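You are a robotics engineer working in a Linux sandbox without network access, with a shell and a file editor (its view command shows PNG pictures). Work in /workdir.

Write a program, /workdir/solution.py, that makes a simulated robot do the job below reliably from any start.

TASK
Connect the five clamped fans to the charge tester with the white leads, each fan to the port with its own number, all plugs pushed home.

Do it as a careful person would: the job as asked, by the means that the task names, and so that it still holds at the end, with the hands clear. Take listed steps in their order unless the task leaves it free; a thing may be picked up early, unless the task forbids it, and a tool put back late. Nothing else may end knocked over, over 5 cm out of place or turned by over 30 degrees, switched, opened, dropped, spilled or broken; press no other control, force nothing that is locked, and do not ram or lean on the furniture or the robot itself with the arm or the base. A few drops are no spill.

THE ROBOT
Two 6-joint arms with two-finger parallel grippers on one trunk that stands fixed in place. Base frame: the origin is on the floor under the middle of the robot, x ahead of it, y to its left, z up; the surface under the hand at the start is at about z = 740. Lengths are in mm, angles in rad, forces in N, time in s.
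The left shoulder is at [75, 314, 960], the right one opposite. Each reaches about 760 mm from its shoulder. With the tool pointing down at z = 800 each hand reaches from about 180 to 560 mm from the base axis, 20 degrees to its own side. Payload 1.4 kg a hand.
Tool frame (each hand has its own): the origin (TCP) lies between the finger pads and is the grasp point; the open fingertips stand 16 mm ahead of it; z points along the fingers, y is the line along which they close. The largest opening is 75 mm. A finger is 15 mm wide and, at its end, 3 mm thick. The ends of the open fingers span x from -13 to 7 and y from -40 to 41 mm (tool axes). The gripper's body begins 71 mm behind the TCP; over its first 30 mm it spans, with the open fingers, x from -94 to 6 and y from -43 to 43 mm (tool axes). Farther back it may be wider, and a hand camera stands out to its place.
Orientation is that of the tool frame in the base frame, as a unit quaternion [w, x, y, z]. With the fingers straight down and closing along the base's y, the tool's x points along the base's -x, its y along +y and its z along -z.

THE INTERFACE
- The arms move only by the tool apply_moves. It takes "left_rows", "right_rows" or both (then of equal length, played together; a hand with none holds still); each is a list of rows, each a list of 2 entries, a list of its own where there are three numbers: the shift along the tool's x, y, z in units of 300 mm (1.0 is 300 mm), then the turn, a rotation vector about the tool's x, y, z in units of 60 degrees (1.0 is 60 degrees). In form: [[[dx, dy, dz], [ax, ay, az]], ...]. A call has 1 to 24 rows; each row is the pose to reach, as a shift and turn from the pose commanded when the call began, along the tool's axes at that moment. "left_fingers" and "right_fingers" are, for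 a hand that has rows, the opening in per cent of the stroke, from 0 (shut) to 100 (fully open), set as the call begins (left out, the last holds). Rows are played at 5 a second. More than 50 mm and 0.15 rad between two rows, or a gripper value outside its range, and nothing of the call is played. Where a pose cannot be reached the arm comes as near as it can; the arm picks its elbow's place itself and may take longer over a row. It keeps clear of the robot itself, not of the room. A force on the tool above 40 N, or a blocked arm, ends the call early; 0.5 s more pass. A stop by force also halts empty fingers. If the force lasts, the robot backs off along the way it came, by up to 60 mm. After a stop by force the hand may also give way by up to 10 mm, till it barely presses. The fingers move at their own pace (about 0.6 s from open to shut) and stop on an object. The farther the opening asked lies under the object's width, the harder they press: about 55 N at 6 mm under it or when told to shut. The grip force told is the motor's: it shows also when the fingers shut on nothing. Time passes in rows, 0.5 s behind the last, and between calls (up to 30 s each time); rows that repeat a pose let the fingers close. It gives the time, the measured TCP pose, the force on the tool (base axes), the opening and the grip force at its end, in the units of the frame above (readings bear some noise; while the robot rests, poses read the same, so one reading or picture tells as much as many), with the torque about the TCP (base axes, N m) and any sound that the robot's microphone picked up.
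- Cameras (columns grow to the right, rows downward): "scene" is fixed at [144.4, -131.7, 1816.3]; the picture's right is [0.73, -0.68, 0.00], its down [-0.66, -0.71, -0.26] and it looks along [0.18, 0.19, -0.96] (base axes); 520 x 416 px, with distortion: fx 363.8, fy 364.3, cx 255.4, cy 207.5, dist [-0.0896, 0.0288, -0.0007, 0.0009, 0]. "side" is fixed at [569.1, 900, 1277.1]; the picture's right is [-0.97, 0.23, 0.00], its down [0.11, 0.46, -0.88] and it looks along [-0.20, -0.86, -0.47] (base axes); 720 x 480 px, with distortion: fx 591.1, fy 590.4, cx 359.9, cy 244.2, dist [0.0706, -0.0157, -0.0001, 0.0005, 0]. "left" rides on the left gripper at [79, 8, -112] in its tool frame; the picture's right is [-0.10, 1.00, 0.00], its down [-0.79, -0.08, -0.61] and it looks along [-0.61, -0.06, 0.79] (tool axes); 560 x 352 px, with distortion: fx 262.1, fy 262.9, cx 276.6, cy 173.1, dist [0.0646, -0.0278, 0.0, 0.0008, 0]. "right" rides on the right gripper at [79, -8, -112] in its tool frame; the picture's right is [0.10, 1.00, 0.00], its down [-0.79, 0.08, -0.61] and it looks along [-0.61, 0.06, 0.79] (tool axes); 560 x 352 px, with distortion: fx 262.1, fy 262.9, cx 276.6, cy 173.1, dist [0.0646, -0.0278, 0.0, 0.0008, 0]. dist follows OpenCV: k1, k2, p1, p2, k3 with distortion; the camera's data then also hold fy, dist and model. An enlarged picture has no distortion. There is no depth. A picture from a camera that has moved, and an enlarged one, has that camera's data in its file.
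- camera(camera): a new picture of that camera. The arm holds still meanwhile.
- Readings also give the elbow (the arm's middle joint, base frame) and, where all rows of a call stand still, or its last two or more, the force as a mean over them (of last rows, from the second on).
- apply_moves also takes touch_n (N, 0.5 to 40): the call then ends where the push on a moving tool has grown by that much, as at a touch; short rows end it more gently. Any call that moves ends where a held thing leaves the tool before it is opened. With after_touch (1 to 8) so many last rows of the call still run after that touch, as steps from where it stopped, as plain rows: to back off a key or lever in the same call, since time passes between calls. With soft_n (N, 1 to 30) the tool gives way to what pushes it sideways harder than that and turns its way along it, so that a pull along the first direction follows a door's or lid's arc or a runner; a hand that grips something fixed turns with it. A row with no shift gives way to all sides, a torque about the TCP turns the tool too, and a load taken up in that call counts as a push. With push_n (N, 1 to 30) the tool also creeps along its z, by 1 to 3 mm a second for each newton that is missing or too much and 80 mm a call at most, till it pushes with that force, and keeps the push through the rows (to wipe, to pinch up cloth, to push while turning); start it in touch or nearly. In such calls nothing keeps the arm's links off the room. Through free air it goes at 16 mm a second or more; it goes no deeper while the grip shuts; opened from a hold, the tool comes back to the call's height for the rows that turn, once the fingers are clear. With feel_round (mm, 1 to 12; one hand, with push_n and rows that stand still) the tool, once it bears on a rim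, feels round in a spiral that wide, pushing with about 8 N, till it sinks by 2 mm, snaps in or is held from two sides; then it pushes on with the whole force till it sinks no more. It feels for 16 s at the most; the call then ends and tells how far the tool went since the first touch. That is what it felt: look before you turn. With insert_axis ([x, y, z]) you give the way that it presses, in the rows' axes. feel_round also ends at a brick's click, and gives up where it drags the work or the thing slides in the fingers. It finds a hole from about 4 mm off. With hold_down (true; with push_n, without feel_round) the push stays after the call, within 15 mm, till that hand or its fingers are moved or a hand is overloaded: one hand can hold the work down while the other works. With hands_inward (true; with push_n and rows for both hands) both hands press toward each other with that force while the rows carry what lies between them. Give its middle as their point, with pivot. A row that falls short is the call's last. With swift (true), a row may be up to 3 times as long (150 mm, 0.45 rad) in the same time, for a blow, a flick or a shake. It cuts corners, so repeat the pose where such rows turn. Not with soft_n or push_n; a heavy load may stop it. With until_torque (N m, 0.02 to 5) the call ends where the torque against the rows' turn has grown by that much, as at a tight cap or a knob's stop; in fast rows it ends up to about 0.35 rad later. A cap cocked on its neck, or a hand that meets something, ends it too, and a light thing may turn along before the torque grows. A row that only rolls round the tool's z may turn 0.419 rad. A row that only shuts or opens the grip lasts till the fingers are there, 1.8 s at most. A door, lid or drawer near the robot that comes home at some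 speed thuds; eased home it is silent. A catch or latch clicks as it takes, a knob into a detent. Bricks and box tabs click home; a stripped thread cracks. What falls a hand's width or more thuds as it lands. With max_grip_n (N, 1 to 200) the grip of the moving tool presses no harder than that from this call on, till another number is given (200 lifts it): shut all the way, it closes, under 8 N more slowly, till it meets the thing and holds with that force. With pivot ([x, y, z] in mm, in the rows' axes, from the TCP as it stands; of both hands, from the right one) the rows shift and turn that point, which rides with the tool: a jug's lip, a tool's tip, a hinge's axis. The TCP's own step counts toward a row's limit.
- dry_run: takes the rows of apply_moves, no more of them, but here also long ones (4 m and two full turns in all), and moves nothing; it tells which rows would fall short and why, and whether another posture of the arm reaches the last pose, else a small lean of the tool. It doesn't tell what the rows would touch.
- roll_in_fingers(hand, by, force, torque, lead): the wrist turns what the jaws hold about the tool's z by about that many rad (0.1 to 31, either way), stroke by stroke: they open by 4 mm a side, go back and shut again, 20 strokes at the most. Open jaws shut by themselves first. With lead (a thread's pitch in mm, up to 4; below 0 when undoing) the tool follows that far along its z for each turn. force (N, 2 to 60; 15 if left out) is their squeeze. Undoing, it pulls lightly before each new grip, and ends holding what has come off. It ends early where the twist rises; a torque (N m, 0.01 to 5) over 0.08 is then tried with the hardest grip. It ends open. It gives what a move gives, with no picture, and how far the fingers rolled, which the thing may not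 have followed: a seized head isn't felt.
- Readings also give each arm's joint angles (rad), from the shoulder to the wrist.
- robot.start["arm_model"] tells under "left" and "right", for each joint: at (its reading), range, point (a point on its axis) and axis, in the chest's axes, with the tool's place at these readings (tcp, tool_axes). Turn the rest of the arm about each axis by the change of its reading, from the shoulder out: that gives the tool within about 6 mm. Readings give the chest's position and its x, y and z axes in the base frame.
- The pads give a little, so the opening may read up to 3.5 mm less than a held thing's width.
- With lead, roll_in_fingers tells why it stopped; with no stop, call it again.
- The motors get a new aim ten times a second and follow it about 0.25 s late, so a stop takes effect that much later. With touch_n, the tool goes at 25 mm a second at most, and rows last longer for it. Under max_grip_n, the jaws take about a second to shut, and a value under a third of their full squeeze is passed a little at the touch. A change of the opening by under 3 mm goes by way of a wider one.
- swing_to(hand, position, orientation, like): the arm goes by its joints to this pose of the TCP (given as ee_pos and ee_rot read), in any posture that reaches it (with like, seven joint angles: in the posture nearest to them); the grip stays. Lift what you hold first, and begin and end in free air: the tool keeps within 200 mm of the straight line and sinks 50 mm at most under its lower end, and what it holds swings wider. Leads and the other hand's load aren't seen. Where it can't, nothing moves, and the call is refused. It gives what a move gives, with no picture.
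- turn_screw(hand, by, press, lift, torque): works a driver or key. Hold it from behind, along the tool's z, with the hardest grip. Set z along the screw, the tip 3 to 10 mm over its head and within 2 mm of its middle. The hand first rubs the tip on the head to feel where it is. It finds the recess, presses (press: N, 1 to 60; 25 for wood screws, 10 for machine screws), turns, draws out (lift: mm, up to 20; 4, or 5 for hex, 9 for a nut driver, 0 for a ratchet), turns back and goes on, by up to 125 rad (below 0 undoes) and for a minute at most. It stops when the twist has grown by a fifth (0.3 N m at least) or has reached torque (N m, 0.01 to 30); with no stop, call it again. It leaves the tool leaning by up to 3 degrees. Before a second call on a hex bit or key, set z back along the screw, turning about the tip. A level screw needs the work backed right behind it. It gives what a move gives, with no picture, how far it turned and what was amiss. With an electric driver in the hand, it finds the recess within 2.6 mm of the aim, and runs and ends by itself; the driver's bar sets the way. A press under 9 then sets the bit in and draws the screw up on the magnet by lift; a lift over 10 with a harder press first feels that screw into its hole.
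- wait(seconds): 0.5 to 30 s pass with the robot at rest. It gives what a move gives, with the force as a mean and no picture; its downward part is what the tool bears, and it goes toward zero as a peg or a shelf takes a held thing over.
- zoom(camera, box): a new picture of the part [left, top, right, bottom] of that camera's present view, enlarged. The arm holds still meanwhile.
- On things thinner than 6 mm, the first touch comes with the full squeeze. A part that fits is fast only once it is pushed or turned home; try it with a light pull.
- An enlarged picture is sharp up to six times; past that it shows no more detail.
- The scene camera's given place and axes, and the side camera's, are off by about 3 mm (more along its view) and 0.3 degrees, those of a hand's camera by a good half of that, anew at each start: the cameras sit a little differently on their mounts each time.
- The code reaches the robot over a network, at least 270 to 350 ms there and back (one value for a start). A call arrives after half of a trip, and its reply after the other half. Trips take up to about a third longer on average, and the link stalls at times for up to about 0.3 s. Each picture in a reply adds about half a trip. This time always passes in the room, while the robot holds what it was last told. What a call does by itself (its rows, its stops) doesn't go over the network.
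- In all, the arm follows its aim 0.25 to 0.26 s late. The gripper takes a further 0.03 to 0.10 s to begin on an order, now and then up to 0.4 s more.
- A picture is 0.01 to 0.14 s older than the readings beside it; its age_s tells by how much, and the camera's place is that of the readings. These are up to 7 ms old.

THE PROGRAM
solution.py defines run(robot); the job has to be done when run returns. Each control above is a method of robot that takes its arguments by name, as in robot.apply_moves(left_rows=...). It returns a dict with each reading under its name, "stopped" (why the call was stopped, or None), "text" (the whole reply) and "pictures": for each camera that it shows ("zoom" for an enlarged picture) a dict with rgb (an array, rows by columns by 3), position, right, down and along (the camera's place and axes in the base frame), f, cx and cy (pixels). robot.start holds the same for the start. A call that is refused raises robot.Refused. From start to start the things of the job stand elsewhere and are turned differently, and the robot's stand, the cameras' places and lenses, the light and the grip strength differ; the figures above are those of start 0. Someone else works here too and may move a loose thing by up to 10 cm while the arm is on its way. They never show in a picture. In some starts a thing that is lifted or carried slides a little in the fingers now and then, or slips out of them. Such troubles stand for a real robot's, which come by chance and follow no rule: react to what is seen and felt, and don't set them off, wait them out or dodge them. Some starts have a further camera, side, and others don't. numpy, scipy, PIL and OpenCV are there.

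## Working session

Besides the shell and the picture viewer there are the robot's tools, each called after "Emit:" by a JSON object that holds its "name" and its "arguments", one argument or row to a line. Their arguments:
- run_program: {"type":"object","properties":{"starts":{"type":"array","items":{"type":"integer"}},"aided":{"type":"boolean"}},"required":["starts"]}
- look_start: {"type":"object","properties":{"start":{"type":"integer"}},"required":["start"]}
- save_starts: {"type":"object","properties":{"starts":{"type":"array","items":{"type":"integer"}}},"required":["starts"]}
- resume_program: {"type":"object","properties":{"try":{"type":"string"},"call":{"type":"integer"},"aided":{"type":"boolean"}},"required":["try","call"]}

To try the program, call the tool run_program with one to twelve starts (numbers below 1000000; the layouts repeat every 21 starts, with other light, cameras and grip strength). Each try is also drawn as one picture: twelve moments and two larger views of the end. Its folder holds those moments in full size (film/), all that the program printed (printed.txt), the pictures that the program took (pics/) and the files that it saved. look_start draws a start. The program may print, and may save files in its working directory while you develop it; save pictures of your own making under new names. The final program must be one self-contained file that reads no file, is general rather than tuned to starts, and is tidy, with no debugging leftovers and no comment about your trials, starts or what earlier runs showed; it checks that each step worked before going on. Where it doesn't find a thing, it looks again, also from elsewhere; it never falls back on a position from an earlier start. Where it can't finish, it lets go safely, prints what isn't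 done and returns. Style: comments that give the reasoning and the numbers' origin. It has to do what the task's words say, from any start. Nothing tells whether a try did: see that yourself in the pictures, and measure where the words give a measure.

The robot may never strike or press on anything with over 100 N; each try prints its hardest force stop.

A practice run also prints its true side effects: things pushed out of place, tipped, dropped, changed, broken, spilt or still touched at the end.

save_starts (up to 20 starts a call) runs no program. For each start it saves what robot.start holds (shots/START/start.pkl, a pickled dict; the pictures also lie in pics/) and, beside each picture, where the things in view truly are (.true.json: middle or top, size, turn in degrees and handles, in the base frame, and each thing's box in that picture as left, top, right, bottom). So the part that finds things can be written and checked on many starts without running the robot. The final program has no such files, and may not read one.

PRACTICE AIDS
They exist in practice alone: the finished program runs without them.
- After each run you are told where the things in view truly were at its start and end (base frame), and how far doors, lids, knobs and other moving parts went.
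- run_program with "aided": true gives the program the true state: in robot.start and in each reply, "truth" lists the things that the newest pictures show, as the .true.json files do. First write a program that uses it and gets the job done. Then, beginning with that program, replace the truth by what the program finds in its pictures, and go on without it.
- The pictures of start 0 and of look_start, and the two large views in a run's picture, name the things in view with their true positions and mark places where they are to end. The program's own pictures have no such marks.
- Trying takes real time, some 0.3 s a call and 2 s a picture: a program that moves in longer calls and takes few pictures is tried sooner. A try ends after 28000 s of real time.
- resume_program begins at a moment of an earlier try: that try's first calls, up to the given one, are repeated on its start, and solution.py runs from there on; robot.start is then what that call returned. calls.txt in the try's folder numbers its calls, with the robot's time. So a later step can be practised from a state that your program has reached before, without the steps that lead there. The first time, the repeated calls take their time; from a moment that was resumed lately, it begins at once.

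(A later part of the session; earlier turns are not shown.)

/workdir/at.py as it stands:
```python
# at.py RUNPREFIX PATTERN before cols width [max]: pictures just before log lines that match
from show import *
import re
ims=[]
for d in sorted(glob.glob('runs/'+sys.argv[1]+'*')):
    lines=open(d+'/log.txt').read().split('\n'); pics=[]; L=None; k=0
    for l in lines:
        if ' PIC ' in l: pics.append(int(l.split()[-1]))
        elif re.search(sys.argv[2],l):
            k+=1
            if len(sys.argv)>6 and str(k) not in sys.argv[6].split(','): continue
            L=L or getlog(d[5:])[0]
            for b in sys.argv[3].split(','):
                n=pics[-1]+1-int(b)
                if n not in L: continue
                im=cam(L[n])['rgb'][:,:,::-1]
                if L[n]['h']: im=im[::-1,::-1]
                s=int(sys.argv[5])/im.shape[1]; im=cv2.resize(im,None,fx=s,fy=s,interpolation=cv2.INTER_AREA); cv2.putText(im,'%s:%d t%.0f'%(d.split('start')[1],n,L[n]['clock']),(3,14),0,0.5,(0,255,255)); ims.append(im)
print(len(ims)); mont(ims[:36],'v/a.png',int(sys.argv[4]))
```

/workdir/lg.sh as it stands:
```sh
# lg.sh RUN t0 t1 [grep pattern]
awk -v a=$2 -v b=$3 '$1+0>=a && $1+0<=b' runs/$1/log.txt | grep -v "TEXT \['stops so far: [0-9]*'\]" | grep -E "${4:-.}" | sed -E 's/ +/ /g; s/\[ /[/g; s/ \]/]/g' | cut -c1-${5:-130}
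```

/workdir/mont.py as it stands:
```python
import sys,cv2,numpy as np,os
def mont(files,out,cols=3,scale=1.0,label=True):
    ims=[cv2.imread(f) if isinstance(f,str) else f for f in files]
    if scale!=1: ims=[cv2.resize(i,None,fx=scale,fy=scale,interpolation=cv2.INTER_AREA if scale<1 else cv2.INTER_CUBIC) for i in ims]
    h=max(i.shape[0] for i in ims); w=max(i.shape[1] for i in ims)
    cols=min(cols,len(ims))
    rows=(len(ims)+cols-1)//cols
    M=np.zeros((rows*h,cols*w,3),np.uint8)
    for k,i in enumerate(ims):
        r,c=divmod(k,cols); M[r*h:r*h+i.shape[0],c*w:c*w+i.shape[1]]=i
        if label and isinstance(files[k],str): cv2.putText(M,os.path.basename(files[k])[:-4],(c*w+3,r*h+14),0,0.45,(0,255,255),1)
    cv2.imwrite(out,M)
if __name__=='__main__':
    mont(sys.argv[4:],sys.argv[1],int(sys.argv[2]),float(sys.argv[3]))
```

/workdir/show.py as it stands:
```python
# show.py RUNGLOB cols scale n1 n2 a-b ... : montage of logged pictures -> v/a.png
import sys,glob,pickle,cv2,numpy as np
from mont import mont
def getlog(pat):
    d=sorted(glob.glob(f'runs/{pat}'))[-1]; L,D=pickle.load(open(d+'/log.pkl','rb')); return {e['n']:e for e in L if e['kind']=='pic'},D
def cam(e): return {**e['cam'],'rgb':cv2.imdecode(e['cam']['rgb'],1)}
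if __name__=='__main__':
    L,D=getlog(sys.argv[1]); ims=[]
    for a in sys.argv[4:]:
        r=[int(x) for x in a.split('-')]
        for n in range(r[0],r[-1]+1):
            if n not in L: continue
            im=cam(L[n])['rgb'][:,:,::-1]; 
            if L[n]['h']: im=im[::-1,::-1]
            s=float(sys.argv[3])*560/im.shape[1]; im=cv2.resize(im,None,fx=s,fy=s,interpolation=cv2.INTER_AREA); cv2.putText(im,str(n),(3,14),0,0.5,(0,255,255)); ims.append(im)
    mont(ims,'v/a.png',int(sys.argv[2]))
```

View /workdir/v/a.png

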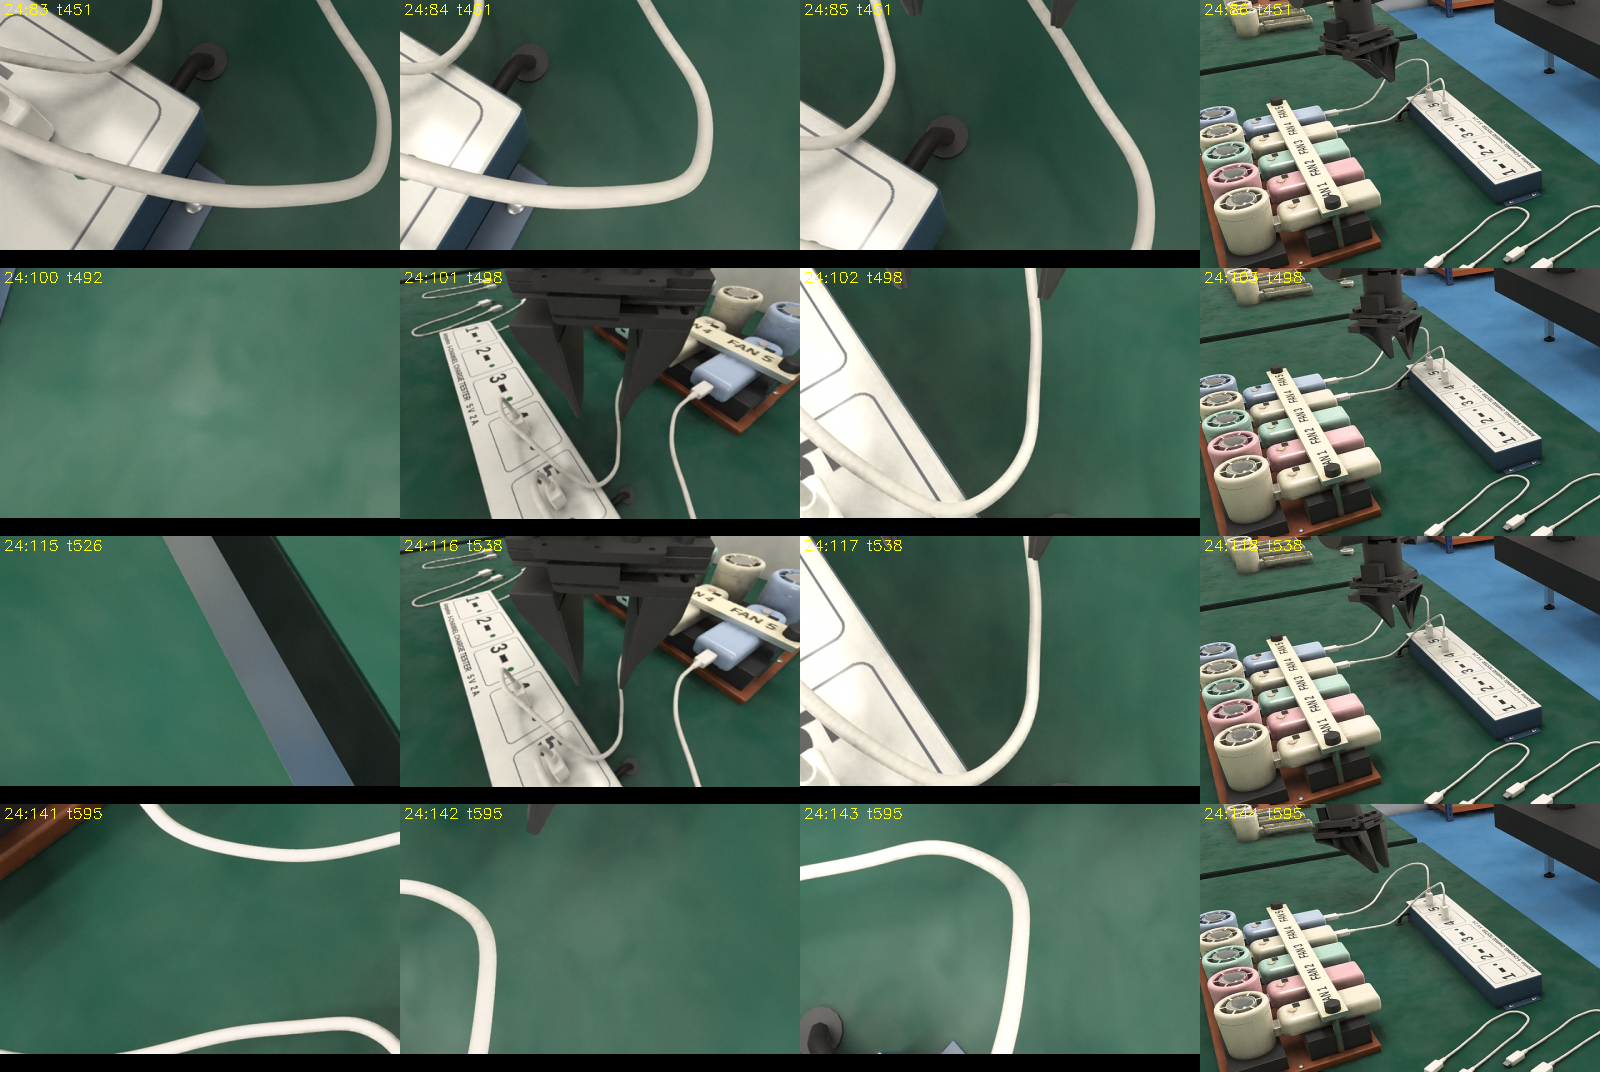

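```bash
cd /workdir && sh lg.sh 024_start24 430 500 'PIC|scan' 100 | tr '\n' ';' | cut -c1-1500; echo; sh lg.sh 024_start24 540 1345 'scan|TROUBLE' 260 | grep -v '\[\]' | sed -E 's/wide\(13[45][^)]*\),? ?//; s/small\(15[45][^)]*\),? ?//' | head -50;  python3 show.py 024_start24 4 0.7 75-79 93-99
```

```text
 430.6 PIC 72; 430.6 PIC 73; 430.6 PIC 74; 435.5 PIC 75; 435.5 PIC 76; 435.5 PIC 77; 435.5 PIC 78; 435.5 PIC 79; 435.5 scan [105. 25.] [wide(135.5 300.1 -31.3|h28 p-1 r1|1.00), small(154.3 261.5 -30.2|h28 p-0 r-0; 445.5 PIC 80; 445.5 PIC 81; 445.5 scan (100, -190) []; 451.1 PIC 82; 451.1 PIC 83; 451.1 PIC 84; 451.1 scan [61.7 -178.5 -25.9] []; 451.1 PIC 85; 451.1 PIC 86; 465.8 PIC 87; 465.8 PIC 88; 465.8 PIC 89; 465.8 PIC 90; 465.8 PIC 91; 465.8 scan [105. 25.] [wide(135.9 300.6 -31.6|h28 p-1 r0|1.00), small(154.6 261.8 -30.4|h28 p-0 r-0; 475.6 PIC 92; 475.6 PIC 93; 475.6 scan (100, -190) []; 481.2 PIC 94; 481.2 PIC 95; 481.2 PIC 96; 481.2 PIC 97; 481.2 PIC 98; 481.2 scan (110, -370) [small(360.5 -603.9 -28.0|h-153 p-23 r-1|0.88), wide(61.7 -120.9 -27.3|h-132; 492.1 PIC 99; 492.1 PIC 100; 492.1 scan (-20, -320) [wide(163.8 -599.9 -26.9|h-179 p0 r-48|0.86)]; 498.5 PIC 101; 498.5 scan [61.7 -120.9 -27.3] []; 498.5 PIC 102; 498.5 PIC 103;

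 550.0 scan [105. 25.] [wide(136.1 300.7 -31.8|h28 p-1 r1|0.97), wide(63.5 -184.5 -27.7|h-115 p-7 r-44|0.68)]
 566.8 scan (110, -370) [small(357.5 -602.7 -27.6|h-153 p-23 r-1|0.88), wide(63.2 -128.0 -16.4|h-164 p-51 r46|0.83)]
 587.9 scan (100, -20) [wide(136.9 302.2 -33.0|h29 p-0 r0|1.00), small(33.7 -223.7 -32.1|h-83 p1 r0|0.74)]
 595.0 scan [33.7 -223.7 -32.1] [wide(87.9 -98.7 -27.5|h-122 p-1 r-86|0.91)]
 595.0 TROUBLE the small plug is not where it was seen
 612.5 scan [105. 25.] [small(62.9 -183.4 -28.3|h-119 p0 r-50|0.64)]
 628.8 TROUBLE the small plug is not where it was seen
 643.4 scan [105. 25.] [wide(61.4 -179.8 -26.8|h-115 p2 r-43|0.64)]
 659.3 scan (110, -370) [small(358.1 -603.2 -28.0|h-154 p-23 r-1|0.81), small(62.4 -119.9 -28.9|h-132 p1 r45|1.00)]
 668.8 scan (-20, -320) [wide(161.8 -599.8 -27.1|h-179 p0 r-48|0.89)]
 675.4 TROUBLE the small plug is not where it was seen
 687.9 scan [105. 25.] [small(65.4 -183.9 -29.3|h-116 p2 r-42|0.66)]
 704.3 scan (110, -370) [small(357.6 -602.6 -28.1|h-154 p-23 r-1|0.85), small(62.0 -120.2 -29.0|h-133 p1 r45|1.00)]
 715.8 scan (-20, -320) [wide(165.2 -599.9 -27.0|h-179 p0 r-48|0.86), wide(160.0 -599.8 -26.9|h-179 p-0 r-48|0.86)]
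 726.5 scan (100, -20) [small(33.1 -211.7 -29.1|h103 p3 r89|0.71)]
 735.8 TROUBLE the small plug is not where it was seen
 752.2 scan [105. 25.] [small(66.9 -186.7 -31.3|h-113 p2 r-5|0.67), wide(61.3 -174.5 -22.6|h-86 p-21 r-40|0.77)]
 770.5 scan (110, -370) [small(356.6 -602.6 -27.9|h-154 p-23 r-1|0.81), small(62.5 -119.8 -29.0|h-132 p1 r45|1.00)]
 783.0 scan (-20, -320) [wide(169.4 -599.3 -26.9|h1 p0 r47|0.86)]
 793.2 scan (100, -20) [small(33.5 -218.8 -31.7|h102 p-0 r-0|0.97)]
 799.6 TROUBLE the small plug is not where it was seen
 814.6 scan [105. 25.] [small(65.2 -181.5 -29.4|h-106 p-4 r-44|0.72)]
 832.0 scan (110, -370) [small(356.3 -601.9 -27.7|h-153 p-23 r-1|0.81), wide(61.1 -120.0 -27.5|h-132 p1 r45|0.99)]
 842.2 scan (-20, -320) [wide(164.1 -599.8 -26.9|h-179 p0 r-47|0.89)]
 852.4 scan (100, -20) []
 873.8 TROUBLE the small plug is not where it was seen
 890.1 scan [105. 25.] [wide(60.5 -179.3 -26.5|h-117 p4 r-42|0.69)]
 908.0 scan (110, -370) [small(358.4 -602.2 -27.6|h-153 p-23 r-1|0.85), small(62.5 -119.8 -28.9|h-132 p1 r45|0.97)]
 920.3 scan (-20, -320) [wide(168.3 -599.8 -27.1|h-179 p0 r-48|0.86), wide(150.7 -599.9 -27.1|h-179 p0 r-48|0.82)]
 930.9 scan (100, -20) [small(138.8 305.2 -30.0|h29 p-0 r-0|0.74), ]
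 935.5 scan (-80, -130) [small(83.8 -247.0 -31.7|h-72 p0 r-0|0.95)]
 941.0 TROUBLE the small plug is not where it was seen
 955.5 scan [105. 25.] [small(66.8 -182.5 -29.1|h-106 p-4 r-43|0.69)]
 971.9 scan (110, -370) [small(361.2 -603.0 -28.5|h-153 p-23 r-1|0.81), small(62.7 -119.2 -29.0|h-132 p1 r45|1.00)]
 982.8 scan (-20, -320) [wide(160.3 -599.2 -27.0|h-179 p-0 r-48|0.91)]
 992.9 scan (100, -20) [wide(137.1 302.5 -33.1|h29 p-0 r0|0.99), small(33.1 -218.3 -31.6|h-80 p-0 r0|0.70)]
1000.3 TROUBLE the small plug is not where it was seen
1017.1 scan [105. 25.] [small(61.7 -179.4 -28.6|h-115 p4 r-43|0.67)]
1032.7 scan (110, -370) [small(361.3 -602.8 -28.4|h-153 p-23 r-1|0.81), small(62.6 -119.4 -29.0|h-133 p1 r45|1.00)]
1042.5 scan (-20, -320) [wide(160.0 -599.5 -27.1|h-179 p0 r-47|0.89), wide(146.2 -599.5 -27.1|h-179 p0 r-47|0.87)]
1052.8 scan (100, -20) [wide(34.1 -219.3 -29.4|h-84 p3 r-80|0.75)]
1058.8 scan (-80, -130) [small(84.0 -246.0 -30.8|h-70 p1 r-0|0.83)]
1066.6 TROUBLE the small plug is not where it was seen
1081.4 scan [105. 25.] [small(61.7 -181.3 -28.3|h-119 p3 r-46|0.68)]
1096.6 scan (110, -370) [small(365.4 -601.8 -28.1|h-154 p-23 r-1|0.88), small(62.3 -119.1 -28.9|h-132 p1 r45|0.99)]
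1103.9 scan (-20, -320) [wide(159.8 -599.7 -27.0|h-179 p0 r-48|0.89)]
1113.9 scan (100, -20) [small(33.5 -212.6 -29.3|h103 p2 r89|0.64)]
1135.5 TROUBLE the small plug is not where it was seen
1147.9 scan [105. 25.] [wide(60.8 -180.7 -26.9|h-114 p2 r-43|0.63)]
1163.0 scan (110, -370) [small(360.6 -602.5 -28.0|h-153 p-23 r-1|0.85), small(62.9 -118.9 -29.1|h-133 p0 r45|1.00)]
```

View /workdir/v/a.png

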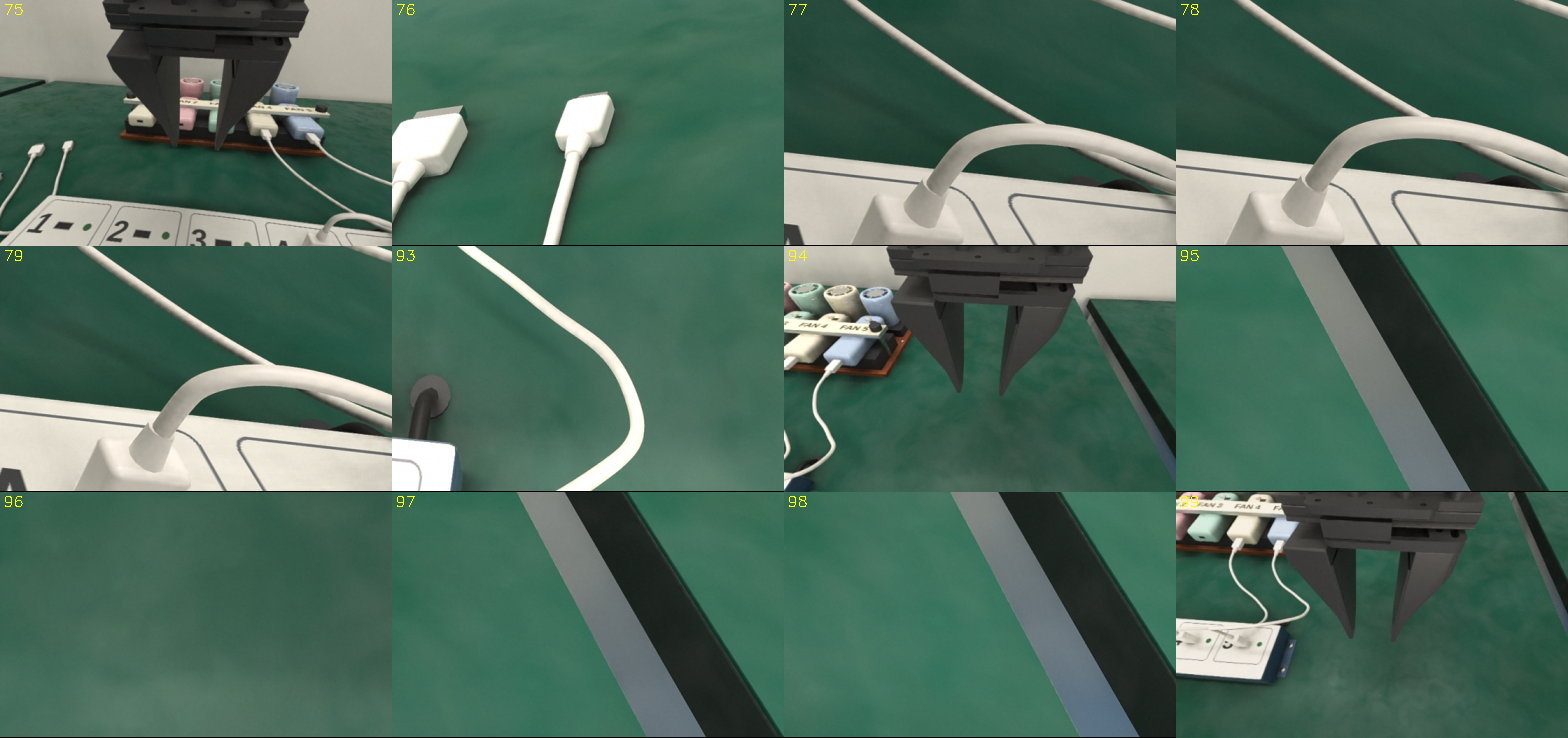

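```bash
cd /workdir && sh lg.sh 024_start19 205 440 'scan|TROUBLE|NOTE|take|===|miss |gripped|SNAG|TEXT|follow' 200 | head -70; python3 at.py 024_start19 'TROUBLE|NOTE (not|pop|socket)' 3,2,1,0 4 400 1,2,3,4,5
```

```text
 208.6 === fan_end 4
 213.0 scan [105. -45.] [wide(237.4 285.2 -31.6|h33 p0 r0|1.00), wide(135.4 262.4 -31.7|h15 p1 r1|0.89), wide(131.6 -103.7 -31.3|h105 p0 r-0|0.96), wide(252.0 242.2 -28.5|h-149 p-1 r89|0.88), small(14
 218.6 scan (100, -190) [wide(131.3 -102.8 -30.8|h105 p-0 r-0|0.98), small(192.1 -89.6 -31.8|h94 p-1 r-0|0.97), wide(130.7 -101.9 -30.0|h106 p-0 r-0|0.81)]
 226.3 scan [130.7 -101.9 -30.] [wide(131.3 -104.1 -30.7|h105 p0 r0|1.00), small(190.5 -91.9 -29.8|h80 p-23 r2|1.00)]
 226.3 take wide(131.0 -103.5 -29.7|h106 p-0 r-0|1.00) (False, np.float64(33.94131603369959), 1, 40.2, -32)
 238.8 follow wide(130.7 -102.0 -30.2|h106 p0 r0|1.00)
 238.8 take wide(130.7 -102.0 -30.2|h106 p0 r0|1.00) (False, np.float64(33.94131603369959), 1, 40.2, -32)
 242.1 follow wide(131.0 -102.1 -30.7|h106 p0 r-0|0.84)
 245.1 follow wide(131.2 -103.4 -31.4|h106 p0 r0|0.72)
 245.1 miss 4.33 [-5.2 3. 4.5]
 248.3 follow wide(131.2 -103.3 -31.3|h106 p0 r0|0.88)
 248.3 miss 0.52 [-6.4 -1.3 1.6]
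 251.3 follow wide(131.1 -103.5 -31.4|h106 p0 r0|0.87)
 251.3 miss 0.62 [-6.3 -1.1 1.5]
 254.2 follow wide(131.5 -103.6 -31.6|h106 p0 r0|0.94)
 254.2 miss 0.53 [-6.2 -1.2 1.5]
 257.2 follow wide(130.8 -101.7 -31.2|h106 p0 r0|0.94)
 257.2 miss 0.63 [-6.2 -1.1 1.5]
 257.2 TROUBLE the fingers do not get down beside the wide plug
 263.9 === fan_end 4
 268.9 scan [105. -45.] [wide(237.4 285.0 -31.6|h33 p0 r0|0.96), wide(135.0 261.9 -31.4|h15 p1 r1|0.86), wide(130.8 -103.5 -31.0|h105 p0 r-0|0.98), wide(252.1 242.0 -28.6|h-149 p-0 r90|0.69), small(14
 274.4 scan (100, -190) [wide(130.8 -102.6 -31.0|h106 p-0 r0|0.98), small(192.3 -89.6 -31.9|h95 p-1 r-0|0.97)]
 281.1 scan [192.3 -89.6 -31.9] [wide(132.1 -104.7 -31.0|h106 p0 r-1|1.00), small(196.6 -94.4 -32.0|h103 p0 r0|0.95)]
 281.1 NOTE shape small(192.3 -89.6 -31.9|h95 p-1 r-0|0.97) wide(200.9 -93.6 -32.3|h100 p0 r1|1.00)
 281.1 TROUBLE the fingers cannot get at the wide plug
 299.0 === fan_end 4
 303.3 scan [105. -45.] [wide(237.0 284.1 -31.5|h33 p0 r0|1.00), wide(135.2 261.9 -31.8|h15 p0 r1|1.00), wide(130.2 -103.1 -29.8|h106 p0 r-0|1.00), small(260.8 249.2 -31.7|h34 p0 r-0|0.78), small(147.
 309.8 scan (100, -190) [wide(130.9 -102.5 -30.9|h106 p-0 r-0|1.00), small(192.7 -89.4 -31.7|h95 p-1 r-0|0.97), wide(130.5 -102.8 -29.5|h106 p0 r-0|1.00)]
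 316.5 scan [130.9 -102.5 -30.9] [wide(130.9 -104.1 -31.1|h106 p-0 r-0|1.00), small(192.2 -92.6 -32.3|h96 p-1 r0|0.98)]
 316.5 take wide(130.6 -103.5 -29.7|h106 p-0 r0|1.00) (False, np.float64(33.53290867097477), 1, 40.2, -32)
 329.1 follow wide(130.3 -101.7 -29.9|h106 p-0 r-0|1.00)
 329.1 take wide(130.3 -101.7 -29.9|h106 p-0 r-0|1.00) (False, np.float64(33.53290867097477), 1, 40.2, -32)
 332.4 follow wide(130.4 -101.7 -29.9|h106 p0 r-0|0.95)
 334.9 TEXT ['heard: pop']
 334.9 follow wide(130.0 -102.3 -30.7|h106 p0 r0|0.97)
 334.9 miss -0.19 [-0.9 -0.5 0.9]
 337.1 gripped 15.00
 362.5 NOTE not square
 373.6 NOTE pop
 377.0 NOTE socket empty 5
 377.0 === start_over 5
 386.5 regripped 14.70
 402.1 TEXT ['heard: pop']
 435.6 === fan_end 5
 439.5 scan [120. -93.] [wide(235.2 283.9 -31.6|h33 p-0 r0|1.00), wide(122.6 -23.0 -29.9|h-18 p-0 r0|1.00), small(179.3 -173.9 -31.5|h-35 p-0 r-0|0.97), small(260.0 249.8 -32.0|h32 p0 r-0|1.00), small
20
```

View /workdir/v/a.png

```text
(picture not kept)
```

```bash
cd /workdir
sh lg.sh 024_start19 0 205 'scan|TROUBLE|NOTE|take|===|gripped|SNAG|TEXT|PIC' 250 | grep -v PIC | head -30; sh lg.sh 024_start19 0 205 'PIC' 30 | tr '\n' ';'; python3 show.py 024_start19 4 0.7 7-26
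```

```text
 5.2 === fan_end 5
 29.6 scan [105. -115.] [wide(197.8 -278.1 -30.0|h-4 p-0 r-0|1.00), wide(49.7 -237.0 -26.4|h15 p-2 r36|0.97), small(196.3 -321.5 -31.5|h-3 p1 r-0|0.95), small(62.5 -277.6 -31.3|h16 p0 r-0|0.67)]
 38.6 scan (100, -190) [wide(199.5 -279.5 -31.4|h-4 p0 r-0|0.97), wide(50.4 -238.2 -32.2|h16 p0 r-2|1.00), small(62.8 -277.3 -30.2|h16 p0 r1|0.99), small(195.8 -319.3 -28.5|h-4 p-0 r1|1.00)]
 45.7 scan [62.8 -277.3 -30.2] [wide(48.6 -236.0 -32.1|h17 p0 r1|0.97), small(61.5 -276.6 -31.7|h17 p0 r1|1.00)]
 45.7 take small(61.5 -276.7 -29.7|h16 p-1 r-1|1.00) (False, np.float64(33.41405155979562), 1, 28.6, 0)
 55.8 take small(62.7 -278.5 -30.8|h16 p-1 r-0|1.00) (False, np.float64(33.41405155979562), 1, 28.6, 0)
 66.7 gripped 11.50
 114.1 TEXT ['heard: snap']
 120.0 === port_end 5
 123.7 scan [101. -89. -35.5] [small(147.1 222.0 -32.5|h15 p-0 r-0|0.98), wide(103.6 -79.9 -30.2|h17 p-0 r-0|1.00), wide(236.7 284.5 -31.6|h32 p0 r0|1.00), wide(131.1 -103.4 -30.6|h105 p-0 r0|1.00), small(192.3 -91.1 -32.0|h95 p-1 r-0|1.00), wide(251
 129.3 scan [103.6 -79.9 -30.2] [wide(101.4 -80.2 -25.5|h16 p-21 r0|1.00), wide(130.8 -103.3 -30.0|h105 p-0 r0|1.00), wide(134.9 263.7 -31.8|h14 p-0 r1|0.92), small(147.2 222.2 -32.0|h15 p-0 r0|1.00), small(167.9 262.6 -28.9|h135 p1 r44|0.76), small(
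 129.3 take wide(101.6 -79.8 -25.6|h17 p-20 r0|1.00) (False, 28, 1, 32.2, 0)
 138.7 take wide(102.8 -79.0 -26.5|h17 p-19 r0|1.00) (False, 28, 1, 32.2, 0)
 146.6 gripped 15.00
 200.0 TEXT ['heard: snap']
 9.6 PIC 1; 13.6 PIC 2; 17.1 PIC 3; 21.5 PIC 4; 25.1 PIC 5; 25.1 PIC 6; 29.6 PIC 7; 29.6 PIC 8; 29.6 PIC 9; 29.6 PIC 10; 29.6 PIC 11; 38.6 PIC 12; 38.6 PIC 13; 38.6 PIC 14; 45.7 PIC 15; 45.7 PIC 16; 45.7 PIC 17; 55.8 PIC 18; 59.3 PIC 19; 61.8 PIC 20; 64.6 PIC 21; 93.1 PIC 22; 96.1 PIC 23; 101.3 PIC 24; 123.7 PIC 25; 129.3 PIC 26; 129.3 PIC 27; 138.7 PIC 28; 141.9 PIC 29; 144.5 PIC 30; 149.1 PIC 31; 155.0 PIC 32; 173.2 PIC 33; 180.9 PIC 34; 183.8 PIC 35; 186.8 PIC 36;
```

View /workdir/v/a.png

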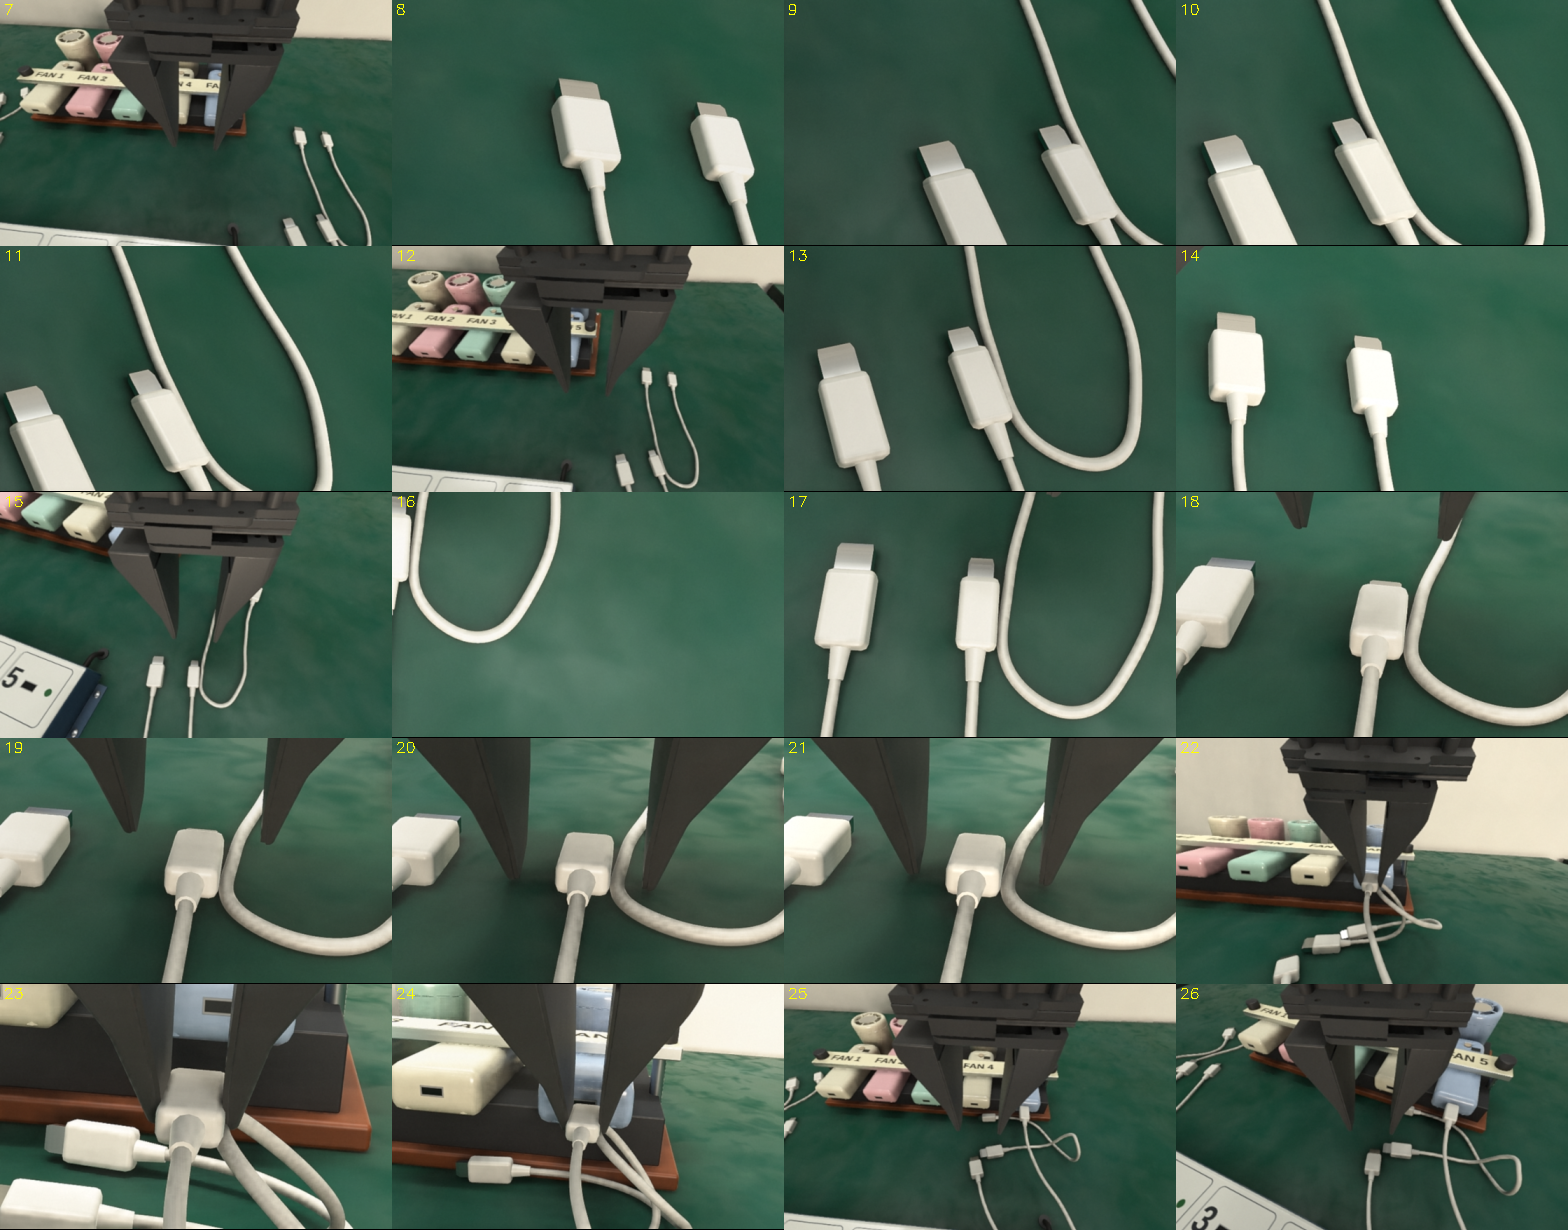

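```bash
cd /workdir && sh lg.sh 024_start19 435 1530 'scan|TROUBLE|NOTE|take|===|gripped|SNAG|TEXT' 330 | sed -E 's/(wide|small)\([0-9.]+ [23][0-9][0-9]\.[^)]*\),? ?//g; s/np.float64\(([0-9]+)\.[0-9]*\)/\1/; s/\.[0-9] / /g' | awk '{k=$2; if (k=="take" && last=="take") next; last=k; print}' | cut -c1-190 | head -100; python3 at.py 024_start19 'TROUBLE' 1,0 6 300 3,4,5,6,7,8,9,10,11
```

```text
 435 === fan_end 5
 439 scan [120. -93.] [wide(122 -23 -29.9|h-18 p-0 r0|1.00), small(179 -173 -31.5|h-35 p-0 r-0|0.97), small(32 43 -28.7|h91 p1 r-90|0.79)]
 450 scan (100, -190) [wide(123 -22 -31.1|h-18 p-0 r1|1.00), small(178 -173 -31.3|h-35 p-1 r-0|1.00)]
 459 scan [122 -23. -29.9] [wide(122 -23 -30.5|h-18 p-0 r-1|1.00), small(179 -175 -32.4|h-36 p-0 r-0|1.00), small(113 -66 -25.1|h-14 p-1 r-69|1.00)]
 459 take wide(122 -23 -29.7|h-18 p-1 r0|1.00) (False, 32, 1, 32.2, 0)
 478 gripped 14.70
 500 NOTE not square
 511 === fan_end 5
 515 scan [95. -93.] [wide(97 -92 -30.7|h-4 p-0 r-1|1.00), small(178 -174 -31.3|h-33 p-0 r-0|0.94), small(102 -129 -27.6|h-3 p-18 r-78|0.91), wide(133 -68 -27.7|h-73 p-0 r-52|0.87), ]
 522 scan (100, -190) [wide(95 -93 -25.8|h-0 p-20 r0|1.00), small(178 -173 -31.3|h-32 p-1 r-0|1.00), small(134 -67 -29.1|h-73 p-2 r-88|0.73), small(103 -126 -30.4|h-14 p-1 r-84|0.75)]
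 530 scan [103 -126 -30.4] [wide(95 -93 -25.7|h-2 p-20 r-0|1.00), small(100 -129 -23.5|h-4 p-24 r-79|0.96), small(133 -67 -27.0|h-72 p-2 r-34|0.86)]
 530 take small(102 -129 -26.8|h-3 p-18 r-78|0.95) (False, 15, 1, 28.6, 0)
 549 gripped 7.00
 572 NOTE not square
 585 === fan_end 5
 589 scan [95. -140.] [small(80 -175 -22.5|h-13 p-30 r40|1.00), small(75 -95 -31.8|h34 p-5 r-58|0.69), wide(134 -66 -27.6|h-73 p-2 r-39|0.80)]
 597 scan (100, -190) [small(81 -176 -22.8|h-14 p-28 r45|1.00), small(171 -171 -31.4|h-32 p-0 r-0|1.00), wide(73 -97 -22.2|h34 p-22 r-79|1.00), small(137 -64 -33.1|h-75 p1 r1|0.75)]
 606 scan [80 -175 -22.5] [small(80 -176 -21.9|h-13 p-30 r41|1.00), small(171 -172 -31.6|h-32 p-0 r-0|1.00), wide(73 -97 -21.9|h34 p-22 r-78|0.98), small(136 -66 -29.8|h-75 p0 r2|0.76)]
 606 take small(80 -176 -22.1|h-13 p-29 r41|1.00) (False, 4, 1, 28.6, 0)
 628 gripped 11.20
 662 TEXT ['heard: snap']
 668 === port_end 5
 692 scan [101 -148 2.2] [wide(90 -93 -21.9|h79 p-18 r-85|1.00), small(137 -65 -32.9|h-74 p-1 r0|0.78), small(172 -172 -31.6|h-31 p0 r-0|1.00)]
 700 scan [90 -93 -21.9] [small(170 -171 -31.2|h-33 p-0 r0|1.00), wide(90 -93 -22.2|h79 p-17 r-85|1.00), wide(133 -68 -26.8|h-74 p0 r-80|0.88)]
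 700 take wide(90 -93 -22.3|h79 p-17 r-85|1.00) (False, 28, 1, 32.2, 0)
 723 gripped 8.00
 725 NOTE not square
 741 === port_end 5
 744 scan [105. -93. -35.5] [wide(108 -88 -25.4|h8 p-22 r-2|0.92), small(170 -171 -29.7|h-34 p-0 r-1|1.00), wide(134 -66 -26.8|h-75 p-5 r-45|0.87)]
 751 scan [108 -88. -25.4] [wide(105 -88 -19.4|h9 p-42 r0|0.90), small(171 -173 -31.5|h-33 p0 r-1|0.98), wide(134 -66 -26.3|h-72 p-9 r-44|0.87)]
 751 take wide(108 -87 -22.6|h7 p-27 r-2|0.90) (False, 28, 1, 27.2, 0)
 772 gripped 15.00
 823 TEXT ['heard: snap']
 831 === fan_end 4
 836 scan [120. -23.] [small(170 -171 -30.1|h-34 p-0 r0|0.80), wide(134 -67 -27.1|h-74 p-0 r-78|0.86)]
 844 scan (100, -190) [small(171 -172 -31.6|h-33 p-0 r-0|1.00), small(134 -66 -26.7|h-72 p-3 r81|0.75)]
 850 scan [134 -66 -26.7] []
 850 TROUBLE the small plug is not where it was seen
 860 === fan_end 4
 864 scan [120. -23.] [small(170 -171 -30.3|h-34 p-0 r0|0.80), wide(134 -67 -26.8|h-74 p-0 r-78|0.85)]
 871 scan (100, -190) [small(171 -172 -31.2|h-33 p-0 r-0|1.00), small(136 -64 -30.6|h-60 p-21 r-6|0.77)]
 878 scan [136 -64 -30.6] []
 878 TROUBLE the small plug is not where it was seen
 888 === fan_end 4
 892 scan [120. -23.] [small(170 -171 -30.2|h-34 p-0 r1|0.81), wide(134 -67 -26.5|h-74 p-0 r-78|0.85)]
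 901 scan (100, -190) [small(171 -172 -31.3|h-33 p-0 r-0|1.00), small(138 -62 -34.6|h-75 p1 r1|0.72)]
 907 scan [138 -62 -34.6] []
 907 TROUBLE the small plug is not where it was seen
 917 === fan_end 4
 941 scan [120. -23.] [small(170 -171 -30.4|h-34 p-0 r0|0.81), wide(134 -67 -26.9|h-74 p-0 r-77|0.86)]
 949 scan (100, -190) [small(171 -172 -31.4|h-33 p-0 r-0|1.00), small(134 -66 -26.5|h-72 p-3 r81|0.77)]
 957 scan [170 -171 -30.4] [wide(135 -67 -27.4|h-75 p1 r-78|0.91), small(171 -172 -31.6|h147 p0 r0|0.97)]
 957 TROUBLE the fingers cannot get at the small plug
 973 === fan_end 4
 977 scan [120. -23.] [small(170 -171 -30.1|h-34 p-0 r0|0.79), wide(134 -67 -27.0|h-74 p-0 r-78|0.85)]
 984 scan (100, -190) [small(171 -171 -31.5|h-33 p-0 r-0|1.00), small(137 -59 -33.8|h-73 p-1 r-2|0.75)]
 990 scan [137 -59 -33.8] []
 990 TROUBLE the small plug is not where it was seen
1000 === fan_end 4
1003 scan [120. -23.] [small(170 -171 -29.9|h-34 p-0 r0|0.81), wide(134 -67 -26.7|h-74 p-0 r-78|0.85)]
1011 scan (100, -190) [small(171 -171 -31.5|h-33 p-0 r0|1.00), small(134 -66 -26.7|h-72 p-3 r81|0.77)]
1018 scan [170 -171 -29.9] [wide(140 -66 -31.9|h-73 p-0 r-6|0.87), small(172 -172 -31.8|h-34 p0 r-0|0.98)]
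1018 TROUBLE the fingers cannot get at the small plug
1034 === fan_end 4
1038 scan [120. -23.] [small(170 -171 -30.6|h-34 p-0 r0|0.80), wide(134 -67 -26.9|h-74 p-0 r-78|0.85)]
1045 scan (100, -190) [small(171 -171 -31.1|h-32 p-0 r-0|1.00), small(134 -66 -26.6|h-72 p-3 r81|0.77)]
1051 scan [134 -66 -26.6] []
1051 NOTE shape small(134 -66 -26.6|h-72 p-3 r81|0.77) wide(133 -67 -25.7|h-75 p2 r-78|0.82)
1051 take wide(133 -67 -25.7|h-75 p2 r-78|0.82) (False, 35, 1, 32.2, 0)
1077 gripped 8.00
1103 NOTE not square
1116 === fan_end 4
1120 scan [95. -23.] [small(176 -136 -29.4|h-21 p-0 r1|1.00), wide(92 -20 -27.3|h-13 p1 r-88|0.79)]
1128 scan (100, -190) [wide(91 -19 -26.5|h-13 p0 r-88|0.95)]
1135 scan [92 -20 -27.3] [small(176 -136 -29.8|h-21 p2 r-45|0.85), wide(91 -20 -26.0|h-13 p1 r-89|0.72)]
1135 take wide(91 -20 -26.1|h-13 p2 r-89|0.74) (False, 35, 1, 32.2, 0)
1165 gripped 8.00
1187 NOTE not square
1200 === fan_end 4
1204 scan [95. -23.] [small(175 -141 -27.6|h-27 p-22 r1|1.00), wide(95 -18 -27.4|h-3 p1 r-90|0.78)]
1212 scan (100, -190) [small(169 -131 -28.4|h-175 p1 r44|0.85)]
1219 scan [95 -18 -27.4] [small(177 -142 -31.7|h-27 p-0 r-0|1.00), ]
1219 take wide(95 -18 -26.6|h-3 p1 r-90|0.90) (False, 35, 1, 32.2, 0)
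1240 gripped 8.40
1248 TEXT ['stopped in row 4 (right hand): the force on the tool passed its limit at 40 N (the readings are from after the stop); the commanded pose is now the measured one']
1249 TROUBLE stopped in row 4 (right hand): the force on the tool passed its limit at 40 N (the readings are from after the stop); the commanded pose is now the measured one
1270 === fan_end 4
1278 scan [105. -23.] [wide(116 -13 -30.3|h120 p-0 r0|0.94), small(100 -46 -29.0|h-135 p1 r89|1.00), wide(114 -12 -26.6|h110 p-19 r6|0.95)]
1288 scan (100, -190) [wide(113 -11 -26.5|h110 p-19 r9|0.89), small(99 -45 -29.6|h-135 p-1 r-90|0.99), small(169 37 -29.0|h-122 p0 r-88|0.80)]
1296 scan [99 -45 -29.6] [wide(113 -11 -26.1|h110 p-20 r7|0.89), small(99 -46 -27.9|h-135 p-4 r90|1.00)]
1296 take small(99 -46 -28.2|h-135 p-3 r90|1.00) (False, -6, 1, 36.6, 32)
1321 gripped 7.00
1348 NOTE not square
1362 === fan_end 4
1385 scan [105. -70.] [small(108 -86 -27.7|h26 p-7 r-89|1.00)]
1393 scan (100, -190) [wide(133 -8 -26.3|h-116 p-13 r1|0.75), small(108 -86 -28.0|h26 p-8 r89|0.95)]
1400 scan [108 -86. -28.] [wide(133 -8 -27.0|h-116 p-20 r-0|0.70), small(107 -86 -27.0|h26 p-3 r-89|0.99), small(108 -86 -27.4|h25 p-4 r90|0.99)]
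1400 take small(108 -86 -27.9|h25 p-4 r90|0.99) (False, 30, 1, 32.6, -18)
1420 gripped 7.30
1442 NOTE not square
18
```

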